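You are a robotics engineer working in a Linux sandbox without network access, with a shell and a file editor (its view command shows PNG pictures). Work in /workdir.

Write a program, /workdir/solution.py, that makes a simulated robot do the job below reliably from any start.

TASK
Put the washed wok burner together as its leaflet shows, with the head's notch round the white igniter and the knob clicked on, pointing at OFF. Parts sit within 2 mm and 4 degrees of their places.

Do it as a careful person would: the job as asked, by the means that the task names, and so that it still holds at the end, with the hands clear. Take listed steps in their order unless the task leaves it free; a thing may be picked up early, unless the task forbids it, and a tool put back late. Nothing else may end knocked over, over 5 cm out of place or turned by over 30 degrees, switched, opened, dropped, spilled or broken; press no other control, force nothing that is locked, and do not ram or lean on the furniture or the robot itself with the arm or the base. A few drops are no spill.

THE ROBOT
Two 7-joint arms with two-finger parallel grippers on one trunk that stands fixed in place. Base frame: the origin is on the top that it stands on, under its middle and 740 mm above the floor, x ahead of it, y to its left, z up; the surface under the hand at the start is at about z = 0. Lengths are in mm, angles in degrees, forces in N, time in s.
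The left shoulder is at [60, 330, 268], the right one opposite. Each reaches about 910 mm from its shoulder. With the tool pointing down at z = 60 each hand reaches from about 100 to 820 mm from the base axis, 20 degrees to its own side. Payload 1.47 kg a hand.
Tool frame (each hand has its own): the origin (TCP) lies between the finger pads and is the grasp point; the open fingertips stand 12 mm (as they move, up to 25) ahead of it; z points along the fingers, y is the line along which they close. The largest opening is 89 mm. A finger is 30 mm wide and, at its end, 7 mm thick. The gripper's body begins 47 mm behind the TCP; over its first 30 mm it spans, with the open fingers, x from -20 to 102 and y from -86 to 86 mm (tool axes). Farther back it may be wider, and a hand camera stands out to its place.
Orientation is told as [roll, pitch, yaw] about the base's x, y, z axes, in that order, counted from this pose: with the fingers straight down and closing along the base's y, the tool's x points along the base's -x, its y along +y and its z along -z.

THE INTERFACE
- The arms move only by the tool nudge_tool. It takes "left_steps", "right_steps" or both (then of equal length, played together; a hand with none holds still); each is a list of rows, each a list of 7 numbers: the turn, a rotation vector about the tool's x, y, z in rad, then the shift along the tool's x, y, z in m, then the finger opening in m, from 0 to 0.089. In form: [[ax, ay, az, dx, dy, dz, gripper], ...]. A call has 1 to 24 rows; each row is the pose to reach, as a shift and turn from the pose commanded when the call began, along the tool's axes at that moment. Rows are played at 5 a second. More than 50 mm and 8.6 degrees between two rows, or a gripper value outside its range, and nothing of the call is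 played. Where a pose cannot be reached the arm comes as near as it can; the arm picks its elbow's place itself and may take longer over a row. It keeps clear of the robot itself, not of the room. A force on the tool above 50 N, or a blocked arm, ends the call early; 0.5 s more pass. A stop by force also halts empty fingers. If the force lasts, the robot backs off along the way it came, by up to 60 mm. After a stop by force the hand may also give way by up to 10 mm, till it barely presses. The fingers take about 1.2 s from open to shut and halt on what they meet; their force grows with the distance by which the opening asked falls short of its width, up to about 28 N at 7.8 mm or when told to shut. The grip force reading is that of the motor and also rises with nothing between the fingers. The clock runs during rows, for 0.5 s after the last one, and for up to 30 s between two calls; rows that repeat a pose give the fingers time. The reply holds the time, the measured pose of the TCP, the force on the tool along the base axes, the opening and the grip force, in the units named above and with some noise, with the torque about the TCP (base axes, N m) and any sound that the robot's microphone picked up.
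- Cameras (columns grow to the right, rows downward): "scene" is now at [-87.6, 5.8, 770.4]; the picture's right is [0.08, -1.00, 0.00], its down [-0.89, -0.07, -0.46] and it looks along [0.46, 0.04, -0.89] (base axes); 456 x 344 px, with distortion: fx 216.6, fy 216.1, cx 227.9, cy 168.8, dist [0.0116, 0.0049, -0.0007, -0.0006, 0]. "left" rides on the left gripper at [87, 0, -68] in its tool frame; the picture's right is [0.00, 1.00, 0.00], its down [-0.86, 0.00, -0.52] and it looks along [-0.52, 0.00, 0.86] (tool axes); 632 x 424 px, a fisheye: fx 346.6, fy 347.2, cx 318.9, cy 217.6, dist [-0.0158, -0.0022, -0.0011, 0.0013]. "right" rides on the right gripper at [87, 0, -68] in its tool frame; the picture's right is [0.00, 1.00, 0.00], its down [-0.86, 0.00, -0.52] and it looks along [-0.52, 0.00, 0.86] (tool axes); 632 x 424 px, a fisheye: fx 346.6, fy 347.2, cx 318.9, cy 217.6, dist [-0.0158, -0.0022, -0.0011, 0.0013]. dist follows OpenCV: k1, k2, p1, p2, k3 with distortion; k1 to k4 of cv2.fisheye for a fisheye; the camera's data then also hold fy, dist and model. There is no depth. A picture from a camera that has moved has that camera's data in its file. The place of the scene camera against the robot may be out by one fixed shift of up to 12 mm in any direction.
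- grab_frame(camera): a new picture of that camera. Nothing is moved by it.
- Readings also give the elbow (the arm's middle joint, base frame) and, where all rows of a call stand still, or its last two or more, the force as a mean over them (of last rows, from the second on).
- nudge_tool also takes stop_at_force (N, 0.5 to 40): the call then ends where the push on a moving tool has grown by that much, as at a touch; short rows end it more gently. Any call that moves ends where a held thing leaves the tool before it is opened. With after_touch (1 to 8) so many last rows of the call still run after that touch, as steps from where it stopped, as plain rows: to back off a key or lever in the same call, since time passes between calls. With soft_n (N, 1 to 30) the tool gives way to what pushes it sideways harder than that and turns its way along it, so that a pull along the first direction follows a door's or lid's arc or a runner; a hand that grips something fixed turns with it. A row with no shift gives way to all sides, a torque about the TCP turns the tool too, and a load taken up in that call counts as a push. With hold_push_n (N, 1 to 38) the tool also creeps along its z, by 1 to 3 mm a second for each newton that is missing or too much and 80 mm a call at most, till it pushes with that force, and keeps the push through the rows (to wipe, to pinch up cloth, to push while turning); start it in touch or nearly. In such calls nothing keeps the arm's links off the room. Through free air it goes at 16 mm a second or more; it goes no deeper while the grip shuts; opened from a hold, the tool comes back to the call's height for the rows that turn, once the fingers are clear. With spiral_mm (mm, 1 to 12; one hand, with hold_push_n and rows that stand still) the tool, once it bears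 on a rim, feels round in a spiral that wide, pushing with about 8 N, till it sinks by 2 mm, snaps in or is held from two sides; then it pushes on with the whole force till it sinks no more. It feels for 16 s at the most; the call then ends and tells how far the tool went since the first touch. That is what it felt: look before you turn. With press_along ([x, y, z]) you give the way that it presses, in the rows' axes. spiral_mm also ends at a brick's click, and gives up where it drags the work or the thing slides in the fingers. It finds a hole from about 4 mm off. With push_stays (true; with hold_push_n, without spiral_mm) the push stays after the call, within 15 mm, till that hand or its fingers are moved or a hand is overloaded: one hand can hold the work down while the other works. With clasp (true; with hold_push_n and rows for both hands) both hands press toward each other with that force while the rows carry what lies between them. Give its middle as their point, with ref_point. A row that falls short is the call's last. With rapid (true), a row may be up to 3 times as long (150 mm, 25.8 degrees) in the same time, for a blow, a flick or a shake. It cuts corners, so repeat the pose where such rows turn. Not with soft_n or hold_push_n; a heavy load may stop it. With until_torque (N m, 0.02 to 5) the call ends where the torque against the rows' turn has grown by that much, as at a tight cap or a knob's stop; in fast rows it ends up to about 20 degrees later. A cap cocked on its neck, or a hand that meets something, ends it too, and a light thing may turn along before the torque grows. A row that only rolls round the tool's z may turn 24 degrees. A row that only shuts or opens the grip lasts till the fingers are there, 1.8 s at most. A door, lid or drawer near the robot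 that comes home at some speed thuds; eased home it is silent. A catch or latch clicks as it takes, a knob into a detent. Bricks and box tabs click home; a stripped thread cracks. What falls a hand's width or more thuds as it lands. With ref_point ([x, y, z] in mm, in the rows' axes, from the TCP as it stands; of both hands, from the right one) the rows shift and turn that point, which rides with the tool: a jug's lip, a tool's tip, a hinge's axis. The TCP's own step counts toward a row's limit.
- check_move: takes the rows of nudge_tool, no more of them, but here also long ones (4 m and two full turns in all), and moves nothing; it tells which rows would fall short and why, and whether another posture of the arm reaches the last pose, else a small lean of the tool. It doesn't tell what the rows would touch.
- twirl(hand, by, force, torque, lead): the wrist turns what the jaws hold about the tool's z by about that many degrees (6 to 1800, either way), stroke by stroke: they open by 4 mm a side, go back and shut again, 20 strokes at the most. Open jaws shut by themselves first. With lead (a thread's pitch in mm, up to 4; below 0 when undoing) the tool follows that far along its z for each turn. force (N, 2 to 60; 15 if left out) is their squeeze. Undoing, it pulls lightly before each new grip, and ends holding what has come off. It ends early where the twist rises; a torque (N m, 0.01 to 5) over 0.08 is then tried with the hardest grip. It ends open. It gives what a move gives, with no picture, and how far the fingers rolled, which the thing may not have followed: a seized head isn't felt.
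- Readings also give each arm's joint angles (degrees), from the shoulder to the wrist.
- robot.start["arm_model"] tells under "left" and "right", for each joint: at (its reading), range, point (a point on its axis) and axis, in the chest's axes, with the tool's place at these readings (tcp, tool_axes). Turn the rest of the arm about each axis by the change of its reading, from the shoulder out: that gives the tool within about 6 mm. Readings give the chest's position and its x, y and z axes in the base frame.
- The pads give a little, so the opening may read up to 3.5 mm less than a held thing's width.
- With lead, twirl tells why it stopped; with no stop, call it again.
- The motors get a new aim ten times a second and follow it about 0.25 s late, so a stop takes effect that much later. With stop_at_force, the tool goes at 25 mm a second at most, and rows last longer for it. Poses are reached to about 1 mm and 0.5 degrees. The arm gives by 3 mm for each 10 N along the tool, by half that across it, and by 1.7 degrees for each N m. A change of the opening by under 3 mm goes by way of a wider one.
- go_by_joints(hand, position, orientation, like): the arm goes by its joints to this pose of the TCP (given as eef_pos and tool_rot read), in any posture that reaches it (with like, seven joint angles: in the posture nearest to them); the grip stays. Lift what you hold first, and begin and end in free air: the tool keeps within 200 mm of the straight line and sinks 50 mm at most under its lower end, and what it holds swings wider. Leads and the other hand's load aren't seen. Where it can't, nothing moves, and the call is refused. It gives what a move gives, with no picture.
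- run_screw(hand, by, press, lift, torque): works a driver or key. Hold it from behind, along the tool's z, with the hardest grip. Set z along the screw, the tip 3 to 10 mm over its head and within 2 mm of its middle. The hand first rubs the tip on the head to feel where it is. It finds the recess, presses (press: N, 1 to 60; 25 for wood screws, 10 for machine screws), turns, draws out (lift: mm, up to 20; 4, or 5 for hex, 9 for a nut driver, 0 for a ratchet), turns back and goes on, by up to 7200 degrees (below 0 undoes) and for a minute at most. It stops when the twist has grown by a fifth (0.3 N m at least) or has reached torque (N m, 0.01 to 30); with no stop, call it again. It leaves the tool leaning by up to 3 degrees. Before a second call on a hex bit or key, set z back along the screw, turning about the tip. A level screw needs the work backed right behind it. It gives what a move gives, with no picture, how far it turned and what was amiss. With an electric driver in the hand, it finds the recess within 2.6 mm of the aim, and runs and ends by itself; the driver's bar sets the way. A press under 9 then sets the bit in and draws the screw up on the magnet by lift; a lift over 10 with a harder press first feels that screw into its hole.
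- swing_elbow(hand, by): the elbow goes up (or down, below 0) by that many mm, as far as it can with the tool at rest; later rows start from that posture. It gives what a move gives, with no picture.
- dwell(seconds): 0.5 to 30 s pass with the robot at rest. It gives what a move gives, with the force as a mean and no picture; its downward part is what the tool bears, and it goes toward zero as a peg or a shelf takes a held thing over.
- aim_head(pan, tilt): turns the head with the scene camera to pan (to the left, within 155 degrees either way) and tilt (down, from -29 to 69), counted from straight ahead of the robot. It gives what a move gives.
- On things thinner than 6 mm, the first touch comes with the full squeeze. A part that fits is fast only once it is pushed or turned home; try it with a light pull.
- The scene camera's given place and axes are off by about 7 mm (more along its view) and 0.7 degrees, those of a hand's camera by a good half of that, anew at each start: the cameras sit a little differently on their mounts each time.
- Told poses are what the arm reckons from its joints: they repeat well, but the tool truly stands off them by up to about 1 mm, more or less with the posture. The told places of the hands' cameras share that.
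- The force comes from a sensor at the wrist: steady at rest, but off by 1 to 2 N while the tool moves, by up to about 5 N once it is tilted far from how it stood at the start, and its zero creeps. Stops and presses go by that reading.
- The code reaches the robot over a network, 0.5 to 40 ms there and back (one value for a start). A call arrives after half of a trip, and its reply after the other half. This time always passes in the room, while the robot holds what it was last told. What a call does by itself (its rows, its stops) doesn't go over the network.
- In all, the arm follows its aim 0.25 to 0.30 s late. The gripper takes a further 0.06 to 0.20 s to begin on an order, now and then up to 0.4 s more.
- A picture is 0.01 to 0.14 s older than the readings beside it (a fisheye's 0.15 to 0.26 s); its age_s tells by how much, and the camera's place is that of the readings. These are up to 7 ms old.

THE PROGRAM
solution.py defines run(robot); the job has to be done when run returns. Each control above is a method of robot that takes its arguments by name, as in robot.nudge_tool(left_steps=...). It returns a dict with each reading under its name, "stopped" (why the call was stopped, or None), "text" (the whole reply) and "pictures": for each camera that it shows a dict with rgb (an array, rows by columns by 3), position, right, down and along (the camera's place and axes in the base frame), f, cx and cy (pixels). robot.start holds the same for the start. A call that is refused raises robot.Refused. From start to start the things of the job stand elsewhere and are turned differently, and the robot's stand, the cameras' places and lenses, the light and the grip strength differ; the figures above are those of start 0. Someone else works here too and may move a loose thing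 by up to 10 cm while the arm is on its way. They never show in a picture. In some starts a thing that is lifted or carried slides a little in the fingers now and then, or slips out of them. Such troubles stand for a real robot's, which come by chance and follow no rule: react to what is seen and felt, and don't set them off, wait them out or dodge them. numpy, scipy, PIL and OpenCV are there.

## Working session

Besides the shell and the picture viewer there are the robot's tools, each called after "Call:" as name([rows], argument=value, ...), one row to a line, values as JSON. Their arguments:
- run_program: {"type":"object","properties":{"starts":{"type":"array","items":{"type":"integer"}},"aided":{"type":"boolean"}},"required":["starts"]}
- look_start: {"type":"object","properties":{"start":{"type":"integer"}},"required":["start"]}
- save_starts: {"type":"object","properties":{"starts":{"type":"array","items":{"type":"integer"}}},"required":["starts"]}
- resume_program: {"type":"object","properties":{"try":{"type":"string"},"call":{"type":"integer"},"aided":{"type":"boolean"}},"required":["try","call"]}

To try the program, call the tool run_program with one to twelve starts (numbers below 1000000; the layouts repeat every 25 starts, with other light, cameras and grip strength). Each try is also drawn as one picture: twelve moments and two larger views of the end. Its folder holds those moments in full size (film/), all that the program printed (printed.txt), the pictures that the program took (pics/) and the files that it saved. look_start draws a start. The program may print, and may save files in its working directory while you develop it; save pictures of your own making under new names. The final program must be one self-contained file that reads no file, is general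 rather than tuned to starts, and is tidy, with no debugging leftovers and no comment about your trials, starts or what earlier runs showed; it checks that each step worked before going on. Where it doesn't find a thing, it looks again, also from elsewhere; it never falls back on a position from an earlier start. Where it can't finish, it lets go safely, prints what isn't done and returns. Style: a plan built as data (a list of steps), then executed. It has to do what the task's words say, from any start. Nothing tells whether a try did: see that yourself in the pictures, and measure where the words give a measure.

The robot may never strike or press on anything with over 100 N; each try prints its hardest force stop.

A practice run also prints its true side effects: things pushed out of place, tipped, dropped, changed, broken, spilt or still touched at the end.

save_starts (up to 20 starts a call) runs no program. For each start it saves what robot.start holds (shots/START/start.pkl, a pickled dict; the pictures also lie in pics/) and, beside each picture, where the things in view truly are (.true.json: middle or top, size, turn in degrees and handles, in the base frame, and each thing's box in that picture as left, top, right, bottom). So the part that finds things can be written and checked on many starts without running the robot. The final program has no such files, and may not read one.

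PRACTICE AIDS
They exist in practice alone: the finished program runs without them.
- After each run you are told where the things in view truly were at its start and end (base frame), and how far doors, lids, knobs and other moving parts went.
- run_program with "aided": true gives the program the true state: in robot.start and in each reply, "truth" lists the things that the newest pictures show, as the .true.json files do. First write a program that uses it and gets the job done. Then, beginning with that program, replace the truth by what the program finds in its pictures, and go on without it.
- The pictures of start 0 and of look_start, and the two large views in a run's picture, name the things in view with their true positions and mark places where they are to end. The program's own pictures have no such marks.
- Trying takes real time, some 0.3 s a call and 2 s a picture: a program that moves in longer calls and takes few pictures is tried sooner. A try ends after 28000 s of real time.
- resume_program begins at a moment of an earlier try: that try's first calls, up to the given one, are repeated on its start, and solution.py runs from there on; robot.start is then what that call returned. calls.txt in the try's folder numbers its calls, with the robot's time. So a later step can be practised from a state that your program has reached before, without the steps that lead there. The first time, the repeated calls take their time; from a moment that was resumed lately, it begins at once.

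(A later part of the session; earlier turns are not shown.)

```bash
cd /workdir && ls -la . dev runs && wc -l dev/*.py && cat dev/kin.py dev/solids.py
```

```text
.:
total 60
drwxr-xr-x  7 agent agent  4096 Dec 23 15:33 .
drwxr-xr-x 22 root  root   4096 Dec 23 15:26 ..
drwxr-xr-x  2 agent agent  4096 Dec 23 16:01 dev
drwxr-xr-x  2 agent agent  4096 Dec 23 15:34 pics
drwxr-xr-x  6 agent agent  4096 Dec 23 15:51 runs
drwxr-xr-x 22 agent agent  4096 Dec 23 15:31 shots
-rw-r--r--  1 agent agent 32326 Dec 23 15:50 solution.py
drwxr-xr-x  3 agent agent  4096 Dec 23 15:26 start0

dev:
total 108
drwxr-xr-x 2 agent agent  4096 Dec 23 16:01 .
drwxr-xr-x 7 agent agent  4096 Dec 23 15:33 ..
-rw-r--r-- 1 agent agent  2577 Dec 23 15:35 base0.py
-rw-r--r-- 1 agent agent   285 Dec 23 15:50 build.py
-rw-r--r-- 1 agent agent  1533 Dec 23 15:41 camlib.py
-rw-r--r-- 1 agent agent  2001 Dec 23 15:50 devtools.py
-rw-r--r-- 1 agent agent  1451 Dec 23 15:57 id2.py
-rw-r--r-- 1 agent agent   968 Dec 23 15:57 id3.py
-rw-r--r-- 1 agent agent  1066 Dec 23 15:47 id_body.py
-rw-r--r-- 1 agent agent  3310 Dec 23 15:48 id_parts.py
-rw-r--r-- 1 agent agent  6582 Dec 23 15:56 ident.py
-rw-r--r-- 1 agent agent  5158 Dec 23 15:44 kin.py
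-rw-r--r-- 1 agent agent   741 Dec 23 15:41 kin_test.py
-rw-r--r-- 1 agent agent   928 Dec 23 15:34 mont.py
-rw-r--r-- 1 agent agent 10328 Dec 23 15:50 motion.py
-rw-r--r-- 1 agent agent  4473 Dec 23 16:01 parts.py
-rw-r--r-- 1 agent agent  1931 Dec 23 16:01 reach.py
-rw-r--r-- 1 agent agent  6863 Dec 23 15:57 solids.py
-rw-r--r-- 1 agent agent  7371 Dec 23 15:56 vision.py
-rw-r--r-- 1 agent agent  1794 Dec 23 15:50 x3.py

runs:
total 24
drwxr-xr-x 6 agent agent 4096 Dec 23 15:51 .
drwxr-xr-x 7 agent agent 4096 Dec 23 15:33 ..
drwxr-xr-x 3 agent agent 4096 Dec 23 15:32 002_start1
drwxr-xr-x 4 agent agent 4096 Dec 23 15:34 003_start0
drwxr-xr-x 4 agent agent 4096 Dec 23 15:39 004_start1
drwxr-xr-x 4 agent agent 4096 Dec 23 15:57 005_start17
   62 dev/base0.py
    7 dev/build.py
   26 dev/camlib.py
   39 dev/devtools.py
   23 dev/id2.py
   13 dev/id3.py
   16 dev/id_body.py
   44 dev/id_parts.py
  112 dev/ident.py
  141 dev/kin.py
   15 dev/kin_test.py
   19 dev/mont.py
  222 dev/motion.py
   67 dev/parts.py
   35 dev/reach.py
  142 dev/solids.py
  131 dev/vision.py
   23 dev/x3.py
 1137 total
import numpy as np
import cv2
from scipy import ndimage
from scipy.spatial.transform import Rotation

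# ---------------------------------------------------------------- poses

UP = np.array([0.0, 0.0, 1.0])
TOOL_DOWN = np.diag([-1.0, 1.0, -1.0])


def pose(rot=np.eye(3), pos=(0, 0, 0)):
    out = np.eye(4)
    out[:3, :3], out[:3, 3] = rot, pos
    return out


def shift(x=0.0, y=0.0, z=0.0):
    return pose(pos=(x, y, z))


def spin(axis, degrees):
    """Rotation matrices about one axis (0, 1, 2 for x, y, z), for any array of angles."""
    angle = np.radians(degrees)
    i, j = (axis + 1) % 3, (axis + 2) % 3
    out = np.zeros(np.shape(angle) + (3, 3))
    out[..., axis, axis] = 1
    out[..., i, i] = out[..., j, j] = np.cos(angle)
    out[..., j, i], out[..., i, j] = np.sin(angle), -np.sin(angle)
    return out


def turn(axis, degrees):
    return pose(spin(axis, degrees))


def inverse(frame):
    return pose(frame[:3, :3].T, -frame[:3, :3].T @ frame[:3, 3])


def apply(frame, points):
    return np.asarray(points, float) @ frame[:3, :3].T + frame[:3, 3]


def from_twist(twist):
    return pose(Rotation.from_rotvec(twist[3:]).as_matrix(), twist[:3])


def to_twist(frame):
    return np.r_[frame[:3, 3], Rotation.from_matrix(frame[:3, :3]).as_rotvec()]


def unit(vectors):
    return vectors / (np.linalg.norm(vectors, axis=-1, keepdims=True) + 1e-12)


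def wrap(degrees, period=360.0):
    return (degrees + period / 2) % period - period / 2


def yaw_of(frame):
    return np.degrees(np.arctan2(frame[1, 0] - frame[0, 1], frame[0, 0] + frame[1, 1]))


def tilt_of(frame):
    return np.degrees(np.arccos(np.clip(abs(frame[2, 2]), 0, 1)))


def distance(a, b):
    return np.linalg.norm(a[:3, 3] - b[:3, 3])


# ---------------------------------------------------------------- the arm's geometry

JOINT_AXES = (2, 1, 2, 1, 2, 1, 2)
LINKS = np.array([[0, 0, 0], [0, 0, 0], [52.5, 0, 293], [-77.5, 0, 342.5],
                  [0, 0, 0], [-76, 0, 97], [0, 0, 149.8]])
FLANGE_TO_TOOL = np.diag([-1.0, -1.0, 1.0])
JOINT_SIGNS = {'left': np.array([-1, 1, -1, 1, -1, 1, -1]), 'right': np.ones(7)}
# Balls that enclose the links: link, x, y, z, radius.
LINK_BALLS = np.array(
    [[1, 0, y, z, 52] for y in (-40, 40) for z in (0, 70)] + [[2, 0, 0, z, 50] for z in (140, 210)]
    + [[3, x, y, z, 50] for y in (-45, 45) for x, z in ((0, 0), (-55, 30))]
    + [[3, -77.5, 0, z, 45] for z in (70, 120, 170, 220)]
    + [[4, 0, y, z, r] for y in (-42, 42) for z, r in ((0, 44), (-60, 30))]
    + [[5, -76, 0, z, 44] for z in (0, 45, 90)] + [[5, -35, 0, 0, 42]], float)


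class Chain:
    """Forward and inverse kinematics of one arm."""

    def __init__(self, side, start):
        model = start['arm_model'][side]
        self.shoulder = np.add(model['point'][0], start['chest position'])
        self.low, self.high = np.array(model['range'], float).T
        self.signs = JOINT_SIGNS[side]

    def frames(self, joints):
        joints = np.atleast_2d(joints) * self.signs
        rot, pos, out = np.eye(3), np.tile(self.shoulder, (len(joints), 1)), []
        for i, axis in enumerate(JOINT_AXES):
            rot = rot @ spin(axis, joints[:, i])
            out.append((rot, pos))
            pos = pos + rot @ LINKS[i]
        return out + [(rot @ FLANGE_TO_TOOL, pos)]

    def tool(self, joints):
        rot, pos = self.frames(joints)[-1]
        return pose(rot[0], pos[0])

    def balls(self, frames):
        return np.stack([frames[int(b[0])][0] @ b[1:4] + frames[int(b[0])][1] for b in LINK_BALLS], 1)

    def margin(self, joints):
        return np.minimum(joints - self.low, self.high - joints).min(-1)

    def postures(self, tool, step=5.0):
        """All postures that reach a tool pose, with the last joint swept in steps."""
        q7 = np.arange(self.low[6], self.high[6], step)
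        r6 = tool[:3, :3] @ FLANGE_TO_TOOL @ spin(2, -q7)
        wrist = tool[:3, 3] - self.shoulder - r6 @ (LINKS[5] + LINKS[6])
        upper, fore = np.linalg.norm(LINKS[2:4], axis=1)
        bend = ((wrist ** 2).sum(1) - upper ** 2 - fore ** 2) / (2 * upper * fore)
        straight = np.degrees(np.arccos(unit(LINKS[2]) @ unit(LINKS[3])))
        q4 = straight + np.degrees(np.arccos(np.clip(bend, -1, 1)))
        v = spin(1, -q4) @ LINKS[2] + LINKS[3]
        u = np.einsum('nji,nj->ni', r6, wrist)
        sine = -u[:, 1] / v[:, 0]
        solvable = (abs(bend) < 0.985) & (abs(sine) < 1)
        first = np.degrees(np.arcsin(np.clip(sine, -1, 1)))
        out = []
        for q5 in (first, 180 - first):
            q6 = np.degrees(np.arctan2(v[:, 0] * np.cos(np.radians(q5)), v[:, 2]) - np.arctan2(u[:, 0], u[:, 2]))
            r3 = r6 @ spin(1, -q6) @ spin(2, -q5) @ spin(1, -q4)
            for s in (1, -1):
                q1 = np.degrees(np.arctan2(s * r3[:, 1, 2], s * r3[:, 0, 2]))
                q2 = s * np.degrees(np.arccos(np.clip(r3[:, 2, 2], -1, 1)))
                q3 = np.degrees(np.arctan2(s * r3[:, 2, 1], -s * r3[:, 2, 0]))
                out.append(np.stack([q1, q2, q3, q4, wrap(q5), wrap(q6), q7], 1)[solvable] * self.signs)
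        out = np.concatenate(out)
        return out[self.margin(out) > 2]
from kin import *
# ---------------------------------------------------------------- solids

TABLE, STEEL, IRON, BRASS, RED, WHITE, HIDDEN = range(7)


class Solid:
    """An upright prism (outline: convex corners, anticlockwise) or drum (outline: a radius), less its cuts."""

    def __init__(self, outline, low, high, stuff=HIDDEN, frame=np.eye(4), cuts=()):
        self.low, self.high, self.stuff, self.frame, self.cuts = low, high, stuff, frame, cuts
        self.back = inverse(frame)
        self.radius, self.corners = (outline, None) if np.isscalar(outline) else (None, np.array(outline, float))
        self.normals, self.offsets = np.array([UP, -UP]), np.array([high, -low], float)
        if self.corners is not None:
            sides = np.roll(self.corners, -1, 0) - self.corners
            normals = unit(np.c_[sides[:, 1], -sides[:, 0], np.zeros(len(sides))])
            self.normals = np.r_[self.normals, normals]
            self.offsets = np.r_[self.offsets, (normals[:, :2] * self.corners).sum(1)]

    def gap(self, points):
        """Distance of points from the solid, below zero inside."""
        p = apply(self.back, points)
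        parts = p @ self.normals.T - self.offsets
        if self.radius is not None:
            parts = np.concatenate([parts, np.hypot(p[..., :1], p[..., 1:2]) - self.radius], -1)
        out = np.minimum(parts.max(-1), 0) + np.linalg.norm(np.maximum(parts, 0), axis=-1)
        for cut in self.cuts:
            out = np.maximum(out, -cut.gap(p))
        return out

    def span(self, origin, rays):
        """Where rays enter and leave the uncut solid, and whether they enter by its top."""
        o, d = apply(self.back, origin), rays @ self.frame[:3, :3]
        slope = d @ self.normals.T + 1e-12
        t = (self.offsets - self.normals @ o) / slope
        entries = np.where(slope < 0, t, -np.inf)
        near, far = entries.max(1), np.where(slope > 0, t, np.inf).min(1)
        top = (self.normals @ self.frame[2, :3])[entries.argmax(1)] > 0.5
        if self.radius is not None:
            a, b = (d[:, :2] ** 2).sum(1) + 1e-12, d[:, :2] @ o[:2]
            square = b * b - a * (o[:2] @ o[:2] - self.radius ** 2)
            root = np.sqrt(np.maximum(square, 0))
            top &= near > (-b - root) / a
            near, far = np.maximum(near, (-b - root) / a), np.minimum(far, (-b + root) / a)
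            far[square <= 0] = -np.inf
        return near, far, top

    def cast(self, origin, rays):
        near, far, top = self.span(origin, rays)
        cuts = [cut.span(apply(self.back, origin), rays @ self.frame[:3, :3]) for cut in self.cuts]
        for enter, leave, _ in cuts + cuts[:-1]:
            inside = (near >= enter - 1e-6) & (near < leave)
            near, top = np.where(inside, leave, near), top & ~inside
        return np.where((near < far - 1e-3) & (near > 0), near, np.inf), top

    def edges(self, spacing):
        """Points along all edges, and the edges' directions there."""
        if self.radius is not None:
            count = max(16, int(2 * np.pi * self.radius / spacing))
            rot = spin(2, np.arange(count) * 360 / count)
            found = [(rot[:, :, 0] * self.radius + UP * z, rot[:, :, 1]) for z in (self.low, self.high)]
        else:
            rings = [np.c_[self.corners, np.full(len(self.corners), z)] for z in (self.low, self.high)]
            ends = [pair for ring in rings for pair in zip(ring, np.roll(ring, -1, 0))] + list(zip(*rings))
            found = [line(a, b, spacing) for a, b in ends]
        found += [cut.edges(spacing) for cut in self.cuts]
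        points, directions = (np.concatenate(column) for column in zip(*found))
        return apply(self.frame, points), directions @ self.frame[:3, :3].T

    def contours(self, origin, spacing):
        """The lines where a drum's side turns away from the eye."""
        o = apply(self.back, origin)
        if self.radius is None or np.hypot(*o[:2]) <= self.radius:
            return []
        half = np.degrees(np.arccos(self.radius / np.hypot(*o[:2])))
        feet = spin(2, [half, -half]) @ unit(o * (1, 1, 0)) * self.radius
        return [line(*apply(self.frame, [p + UP * self.low, p + UP * self.high]), spacing) for p in feet]


def line(a, b, spacing):
    count = max(1, int(np.linalg.norm(b - a) / spacing + 0.3))
    return a + np.outer((np.arange(count) + 0.5) / count, b - a), np.tile(unit(b - a), (count, 1))


def box(x0, x1, y0, y1, z0, z1, stuff=HIDDEN, frame=np.eye(4), cuts=()):
    return Solid([(x0, y0), (x1, y0), (x1, y1), (x0, y1)], z0, z1, stuff, frame, cuts)


def tube(inner, outer, low, high, stuff, cuts=()):
    return Solid(outer, low, high, stuff, cuts=[Solid(inner, low, high)] + [Solid(c, low, high) for c in cuts])


class Shape:
    """A rigid set of solids, with the edges that a camera can see on it."""

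    def __init__(self, solids, spacing=2.0):
        self.solids, self.spacing = solids, spacing
        shown = [s.edges(spacing) for s in solids if s.stuff != HIDDEN]
        self.points = self.directions = np.zeros((0, 3))
        if shown:
            points, directions = (np.concatenate(column) for column in zip(*shown))
            self.real = self.creased(points, directions)
            self.points, self.directions = points[self.real], directions[self.real]

    def creased(self, points, directions):
        """Which edge points are no mere seam between two flush solids of one stuff."""
        u = unit(np.cross(directions, (0.1, 0.2, 1.0)))
        v = np.cross(directions, u)
        angles = np.radians(np.arange(7, 360, 22.5))[:, None, None]
        ring = points + 0.25 * (np.cos(angles) * u + np.sin(angles) * v)
        stuff = np.zeros(ring.shape[:2], int)
        for solid in self.solids:
            stuff[solid.gap(ring) < 0] = solid.stuff
        filled = (stuff > 0).sum(0)
        mixed = stuff.max(0) != np.where(stuff > 0, stuff, 99).min(0)
        return (filled > 0) & (filled < 16) & ((abs(filled - 8) > 1) | mixed)

    def gap(self, points):
        return np.min([solid.gap(points) for solid in self.solids], 0)


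class Thing:
    """A shape at a place."""

    def __init__(self, shape, frame):
        self.shape, self.frame = shape, frame

    def gap(self, points):
        return self.shape.gap(apply(inverse(self.frame), points))


def cast(things, origin, rays):
    """Depth, stuff and top-or-side of what each ray meets first."""
    depth, stuff, top = np.full(len(rays), np.inf), np.full(len(rays), TABLE), np.ones(len(rays), bool)
    for thing in things:
        o, d = apply(inverse(thing.frame), origin), rays @ thing.frame[:3, :3]
        for solid in thing.shape.solids:
            t, upper = solid.cast(o, d)
            nearer = t < depth
            depth[nearer], stuff[nearer], top[nearer] = t[nearer], solid.stuff, upper[nearer]
    return depth, stuff, top
```

```bash
cd /workdir && cat dev/vision.py dev/motion.py
```

```text
from solids import *
# ---------------------------------------------------------------- pictures

# Typical colour of each stuff, on a side face and on a top face.
COLOURS = np.log(10 + np.array([
    [[140, 110, 78], [140, 110, 78]], [[100, 97, 100], [170, 170, 185]], [[24, 23, 25], [44, 43, 47]],
    [[105, 66, 10], [165, 115, 25]], [[100, 25, 26], [130, 36, 40]], [[165, 155, 150], [205, 200, 200]],
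    [[25, 25, 25], [25, 25, 25]]], float))
# Log colours to brightness, blueness and greenness; brightness counts least, as the light changes it most.
TINTS = np.array([[0.12, 0.2, 0.08], [-0.5, -0.5, 1.0], [-1.0, 1.0, 0.0]]).T


class View:
    """One picture, with its camera's lens and place."""

    def __init__(self, picture, mount=np.eye(4)):
        u, _, v = np.linalg.svd(np.array([picture[k] for k in ('right', 'down', 'along')], float).T)
        self.told = pose(u @ v, picture['position'])
        self.frame = self.told @ mount
        self.focal = np.array([picture['f'], picture.get('fy', picture['f'])])
        self.centre = np.array([picture['cx'], picture['cy']])
        self.dist = np.array(picture.get('dist', np.zeros(5)), float)
        self.fisheye = picture.get('model') == 'fisheye'
        self.rgb = cv2.GaussianBlur(np.asarray(picture['rgb'], np.float32), (0, 0), 0.6)
        self.hand = []
        tints = cv2.GaussianBlur(np.log(10 + self.rgb) @ TINTS.astype(np.float32), (0, 0), 1.2)
        self.gradients = np.stack(np.gradient(tints, axis=(1, 0)), 2)

    def project(self, points):
        x, y, z = np.moveaxis(apply(inverse(self.frame), points), -1, 0)
        k = self.dist
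        if self.fisheye:
            r = np.hypot(x, y) + 1e-9
            angle = np.arctan2(r, z)
            scale = angle * np.polyval([k[3], k[2], k[1], k[0], 1], angle ** 2) / r
        else:
            z = np.maximum(z, 1e-3)
            scale = np.polyval([k[4], k[1], k[0], 1], (x * x + y * y) / z ** 2) / z
        return np.stack([x * scale, y * scale], -1) * self.focal + self.centre

    def shows(self, pixels, border=4):
        size = np.array(self.rgb.shape[1::-1])
        return ((pixels > border) & (pixels < size - 1 - border)).all(-1)

    def colours(self, pixels):
        pixels = pixels.astype(np.float32)
        return cv2.remap(self.rgb, pixels[..., 0], pixels[..., 1], cv2.INTER_CUBIC, borderMode=cv2.BORDER_REPLICATE)

    def slopes(self, points):
        """Change of the pixel for a shift of each point."""
        here = self.project(points)
        return np.stack([self.project(points + 0.01 * axis) - here for axis in np.eye(3)], -1) / 0.01


class Edges:
    """The edge points of a thing that show in a view, with the change of colour expected across each."""

    def __init__(self, view, thing, scenery):
        self.view, self.thing = view, thing
        shape, eye = thing.shape, view.frame[:3, 3]
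        local_eye = apply(inverse(thing.frame), eye)
        lines = [c for s in shape.solids if s.stuff != HIDDEN for c in s.contours(local_eye, shape.spacing)]
        local, directions = (np.concatenate(c) for c in zip((shape.points, shape.directions), *lines))
        index = np.flatnonzero(view.shows(view.project(apply(thing.frame, local))))
        points, along = apply(thing.frame, local[index]), directions[index] @ thing.frame[:3, :3].T
        rays, reach = unit(points - eye), np.linalg.norm(points - eye, axis=1)
        across = np.cross(rays, along)
        aside = unit(across) * 1.3 / view.focal[0]
        depth, stuff, top = (c.reshape(3, -1) for c in cast(
            scenery + view.hand, eye, np.concatenate([rays, rays - aside, rays + aside])))
        expected = COLOURS[stuff, top.astype(int)] @ TINTS
        change = expected[2] - expected[1]
        keep = ((depth[0] > reach - 0.6) & (depth[1:].min(0) < reach + 8) & (depth[1:].min(0) > reach - 8)
                & (stuff != HIDDEN).all(0) & (np.linalg.norm(across, axis=1) > 0.3) & change.any(1))
        self.index = index[keep]
        self.local, self.directions = local[self.index], directions[self.index]
        self.across = unit(across[keep]) @ thing.frame[:3, :3]
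        self.change = unit(change[keep])
        self.outline = (stuff[1] != stuff[2])[keep]

    def lay(self):
        """Pixels of the points, with the edges' tangents and normals in the picture."""
        frame = self.thing.frame
        points = apply(frame, self.local)
        slopes = self.view.slopes(points)
        tangent = unit(np.einsum('nij,nj->ni', slopes, self.directions @ frame[:3, :3].T))
        normal = tangent[:, ::-1] * (1, -1)
        normal *= np.sign(np.einsum('ni,nij,nj->n', normal, slopes, self.across @ frame[:3, :3].T))[:, None]
        return self.view.project(points), tangent, normal

    def support(self, shifts):
        """How well the picture bears the edges out after each of these shifts of the thing."""
        every = slice(None, None, 1 + len(self.local) // 250)
        points, normal = apply(self.thing.frame, self.local[every]), self.lay()[2][every]
        pixels = self.view.project(points + shifts[:, None])
        seen = self.view.shows(pixels, 1)
        column, row = np.moveaxis(np.rint(pixels).astype(int) * seen[..., None], -1, 0)
        change = np.einsum('hnac,nac->hn', self.view.gradients[row, column], normal[:, :, None] * self.change[every, None])
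        weight = np.where(self.outline[every], 1, 0.4)
        return (seen * change / (abs(change) + 0.03)) @ weight / weight.sum()

    def match(self, reach):
        """Finds for each point the likeliest picture edge within reach pixels across it."""
        view = self.view
        pixels, tangent, normal = self.lay()
        steps = np.arange(-np.ceil(reach) - 2, np.ceil(reach) + 2.1, 0.5)
        track = pixels[:, None] + steps[:, None] * normal[:, None]
        profile = np.mean([view.colours(track + k * tangent[:, None]) for k in (-1.2, 0, 1.2)], 0)
        rise = np.linalg.norm(profile[:, 4:-2] - profile[:, 2:-4], axis=2)
        tints = np.log(10 + np.maximum(profile, 0)) @ TINTS
        fitting = np.einsum('nsc,nc->ns', tints[:, 7:-1] - tints[:, 1:-7], self.change)
        before, peak, after = rise[:, :-2], rise[:, 1:-1], rise[:, 2:]
        strength = np.clip(fitting, 0, None) * ((peak >= before) & (peak > after) & (peak > 2.5))
        strength = strength / (strength + 0.15) * peak / (peak + 8)
        best = (strength * np.exp(-(steps[4:-4] / reach) ** 2)).argmax(1)
        pick = (np.arange(len(best)), best)
        nudge = (before[pick] - after[pick]) / np.minimum(before[pick] - 2 * peak[pick] + after[pick], -1e-6)
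        self.normal = normal
        self.found = pixels + (steps[4:-4][best] + 0.25 * np.clip(nudge, -1, 1))[:, None] * normal
        self.strength = strength[pick] * view.shows(self.found, 2)
        self.brighter = np.sign((profile[:, 7:-1] - profile[:, 1:-7]).sum(2)[pick])

    def misses(self):
        pixels = self.view.project(apply(self.thing.frame, self.local))
        return ((self.found - pixels) * self.normal).sum(1)

    def rows(self, frame):
        """Change of each point's place across its edge for a twist about a frame's own axes."""
        points = apply(self.thing.frame, self.local)
        push = np.einsum('ni,nij->nj', self.normal, self.view.slopes(points)) @ frame[:3, :3]
        return np.c_[push, np.cross(apply(inverse(frame), points), push)]
from vision import *
# ---------------------------------------------------------------- moving

OPEN = 89.0
CAMERA = pose(np.array([[0, 1, 0], [-0.8563, 0, -0.5165], [-0.5165, 0, 0.8563]]).T, (87, 0, -68))


class Trouble(Exception):
    """A step did not work out."""


def finger_reach(width):
    """How far the fingertips stand ahead of the TCP at this opening."""
    return np.sqrt(55.0 ** 2 - (width / 2 - 9) ** 2) - 30.0


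def hand_balls(width):
    """Balls that enclose the gripper, in the tool frame: x, y, z, radius."""
    tip, half = finger_reach(width), width / 2
    fingers = [(x, side * (half + r), tip - back, r) for side in (-1, 1) for x in (-11.5, 0, 11.5)
               for back, r in ((3.5, 3.5), (11, 4), (21, 5), (33, 6))]
    knuckles = [(0, side * (half + out), tip - back, 17) for side in (-1, 1) for out, back in ((15, 52), (26, 66))]
    palm = [(0, y, z, 40) for y in (-25, 25) for z in (-88, -125)] + [(82, 0, -72, 26), (50, 0, -84, 30)]
    return np.array(fingers + knuckles + palm, float)


def hand_shape(width):
    """What the fingers hide from the hand's camera."""
    tip, half = finger_reach(width), width / 2
    return Shape([box(-x, x, half - inner, half + outer, tip - back, tip - front, HIDDEN, turn(2, angle))
                  for angle in (0, 180) for x, inner, outer, back, front in ((16.5, 1.5, 10, 40, -1.5), (20, 1.5, 42, 90, 36))])


class Room:
    """What the arms have to keep clear of."""

    def __init__(self):
        self.left_wall, self.back_wall = 520.0, 720.0
        self.fixed, self.loose = [], {}

    def gap(self, points, skip=()):
        out = np.minimum.reduce([points[..., 2], self.left_wall - points[..., 1], self.back_wall - points[..., 0]])
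        for thing in self.fixed:
            out = np.minimum(out, thing.gap(points))
        for name, thing in self.loose.items():
            near = np.linalg.norm(points - thing.frame[:3, 3], axis=-1) < 230
            if name not in skip and near.any():
                out[near] = np.minimum(out[near], thing.gap(points[near]))
        return out


def gap_to_rod(points, a, b, radius):
    a, way = np.asarray(a, float), np.subtract(b, a)
    share = np.clip((points - a) @ way / (way @ way), 0, 1)
    return np.linalg.norm(points - a - share[..., None] * way, axis=-1) - radius


class Hand:
    """One arm with its gripper and camera."""

    def __init__(self, rig, side):
        self.rig, self.side = rig, side
        self.chain = Chain(side, rig.robot.start)
        self.mount = np.eye(4)
        self.order = OPEN
        self.load = np.zeros((0, 4))

    def reading(self, name):
        return np.array(self.rig.reply[f'{self.side}_{name}'], float)

    @property
    def tool(self):
        rot = Rotation.from_euler('xyz', self.reading('tool_rot'), degrees=True).as_matrix()
        return pose(rot @ TOOL_DOWN, self.reading('eef_pos'))

    @property
    def joints(self):
        return self.reading('joint angles')

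    @property
    def width(self):
        return float(self.reading('grip_width'))

    @property
    def other(self):
        return self.rig.hands['left' if self.side == 'right' else 'right']

    def balls(self, joints, width=None):
        """Centres and radii of the balls round the arm, the gripper and its load."""
        frames = self.chain.frames(joints)
        own = np.r_[hand_balls(self.width if width is None else width), self.load]
        rot, pos = frames[-1]
        ends = np.einsum('nij,bj->nbi', rot, own[:, :3]) + pos[:, None]
        return np.concatenate([self.chain.balls(frames), ends], 1), np.r_[LINK_BALLS[:, 4], own[:, 3]]

    def clearance(self, joints, width=None, links_only=False, other_arm=True):
        """For each posture, its least distance from the room, the things and the robot itself."""
        centres, radii = self.balls(joints, width)
        gaps = self.rig.room.gap(centres)
        if links_only:
            gaps[:, len(LINK_BALLS):] = np.inf
        gaps = np.minimum(gaps, gap_to_rod(centres, (10, 0, 0), (-40, 0, 700), 45) + 10)
        beyond = np.r_[LINK_BALLS[:, 0] > 3, np.ones(len(radii) - len(LINK_BALLS), bool)]
        for hand in self.rig.hands.values():
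            top = hand.chain.shoulder
            column = gap_to_rod(centres, top * (1, 1, 0), top, 45) + 15
            gaps = np.minimum(gaps, np.where(beyond | (hand is not self), column, np.inf))
        if other_arm:
            places, sizes = self.other.balls(self.other.joints)
            bulky = sizes > 10
            apart = np.linalg.norm(centres[:, :, None] - places[0, bulky], axis=-1) - sizes[bulky]
            gaps = np.minimum(gaps, apart.min(-1) - 10)
        return (gaps - radii).min(1)

    def best_posture(self, tool, width=None, links_only=False, other_arm=True, need=12.0):
        """The most relaxed clear posture for a tool pose and its strain, or None and infinity."""
        found = self.chain.postures(tool, 4.0)
        found = found[(abs(found[:, [0, 2, 4]]) < (135, 110, 100)).all(1)]
        strain = ((found[:, [2, 4]] / 45) ** 2).sum(1) + (np.maximum(0, 20 - self.chain.margin(found)) / 10) ** 2
        strain += (np.maximum(0, 22 - abs(found[:, 5])) / 10) ** 2
        found, strain = found[np.argsort(strain)[:16]], np.sort(strain)[:16]
        if not len(found):
            return None, np.inf
        clear = self.clearance(found, width, links_only, other_arm)
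        strain = np.where(clear > need, strain + (np.maximum(0, 50 - clear) / 20) ** 2, np.inf)
        return (found[strain.argmin()], strain.min()) if np.isfinite(strain.min()) else (None, np.inf)

    def passable(self, a, b, need, lean):
        """Whether the straight way between two postures keeps clear and leans the tool no more than allowed."""
        share = np.linspace(0, 1, int(abs(b - a).max() / 3) + 3)[:, None]
        way = a + share * (b - a)
        if -self.chain.frames(way)[-1][0][:, 2, 2].max() < np.cos(np.radians(lean)):
            return False
        clear = self.clearance(way)
        return bool((clear >= np.minimum(need, np.interp(share[:, 0], (0, 1), clear[[0, -1]]) - 4)).all())

    def route(self, goal):
        """Postures that lead to a goal through free air."""
        start, rng = self.joints, np.random.default_rng(self.rig.calls)
        ends = [self.chain.tool(start), self.chain.tool(goal)]
        lean = max(tilt_of(ends[0]), tilt_of(ends[1])) + (15 if len(self.load) else 35)
        if self.passable(start, goal, 25, lean):
            return [goal]
        stops = []
        for _ in range(150):
            share = rng.random()
            tool = self.chain.tool(start + share * (goal - start))
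            place = (ends[0] + share * (ends[1] - ends[0]))[:3, 3] + rng.normal(0, 70, 3) + 60 * UP
            stop, _ = self.best_posture(pose(spin(2, yaw_of(tool @ pose(TOOL_DOWN))) @ TOOL_DOWN, place), need=30)
            if stop is not None:
                stops.append(stop)
        stops.sort(key=lambda q: np.linalg.norm(q - start) + np.linalg.norm(goal - q))
        first, last = [], []
        for stop in stops[:60]:
            joins = self.passable(start, stop, 25, lean), self.passable(stop, goal, 25, lean)
            if all(joins):
                return [stop, goal]
            first, last = first + [stop] * joins[0], last + [stop] * joins[1]
        for a in first[:10]:
            for b in last[:10]:
                if self.passable(a, b, 25, lean):
                    return [a, b, goal]
        raise Trouble(f'no free way for the {self.side} arm')

    def travel(self, goal):
        """Goes to a posture through free air."""
        for stop in self.route(goal):
            start = self.joints
            legs = int(np.ceil(abs((stop - start) * (1, 1, 1, 1, 1, 1, 0.4)).max() / 50))
            for leg in range(1, legs + 1):
                joints = start + (stop - start) * leg / legs
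                tool = self.chain.tool(joints)
                angles = Rotation.from_matrix(tool[:3, :3] @ TOOL_DOWN).as_euler('xyz', degrees=True)
                self.rig.call('go_by_joints', hand=self.side, position=tool[:3, 3].tolist(),
                              orientation=angles.tolist(), like=joints.tolist())
                if self.rig.reply['stopped']:
                    raise Trouble(f'the {self.side} arm stopped: {self.rig.reply["stopped"]}')

    def play(self, twists, **options):
        rows = [[*map(float, t[3:]), *map(float, t[:3] / 1000), self.order / 1000] for t in twists]
        return self.rig.call('nudge_tool', **{f'{self.side}_steps': rows}, **options)['stopped']

    def move(self, target, step=25.0, rest=0, **options):
        """Goes straight to a tool pose; gives the reason if it was stopped."""
        twist = to_twist(inverse(self.tool) @ target)
        count = np.ceil(max(np.linalg.norm(twist[:3]) / step, np.degrees(np.linalg.norm(twist[3:])) / 5, 1))
        count = int(min(count, 24 - rest))
        return self.play([twist * min(k / count, 1) for k in range(1, count + rest + 1)], **options)

    def grip(self, width):
        self.order = float(np.clip(width, 0, OPEN))
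        self.play([np.zeros(6)] * 2)

    def look(self):
        self.rig.call('dwell', seconds=0.5)
        picture = self.rig.robot.grab_frame(camera=self.side)['pictures'][self.side]
        view = View(picture, self.mount)
        view.hand = [Thing(hand_shape(self.width), self.tool)]
        return view


class Rig:
    """The robot, its latest readings and what is known of the room."""

    def __init__(self, robot):
        self.robot, self.reply, self.calls, self.room = robot, robot.start, 0, Room()
        self.hands = {side: Hand(self, side) for side in ('left', 'right')}

    def call(self, control, **arguments):
        self.calls += 1
        try:
            self.reply = getattr(self.robot, control)(**arguments)
        except self.robot.Refused as refusal:
            raise Trouble(f'{control} was refused: {refusal}') from None
        return self.reply


def camera_at(target, yaw, slant, reach, raised=8.0):
    """The tool pose whose camera sees a target from this far, slanting by so much from straight above."""
    rot = spin(2, yaw) @ spin(1, 31 - raised - slant) @ TOOL_DOWN
    sight = spin(2, yaw) @ spin(1, -slant) @ -UP
    return pose(rot, np.asarray(target) - reach * sight - rot @ CAMERA[:3, 3])
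```

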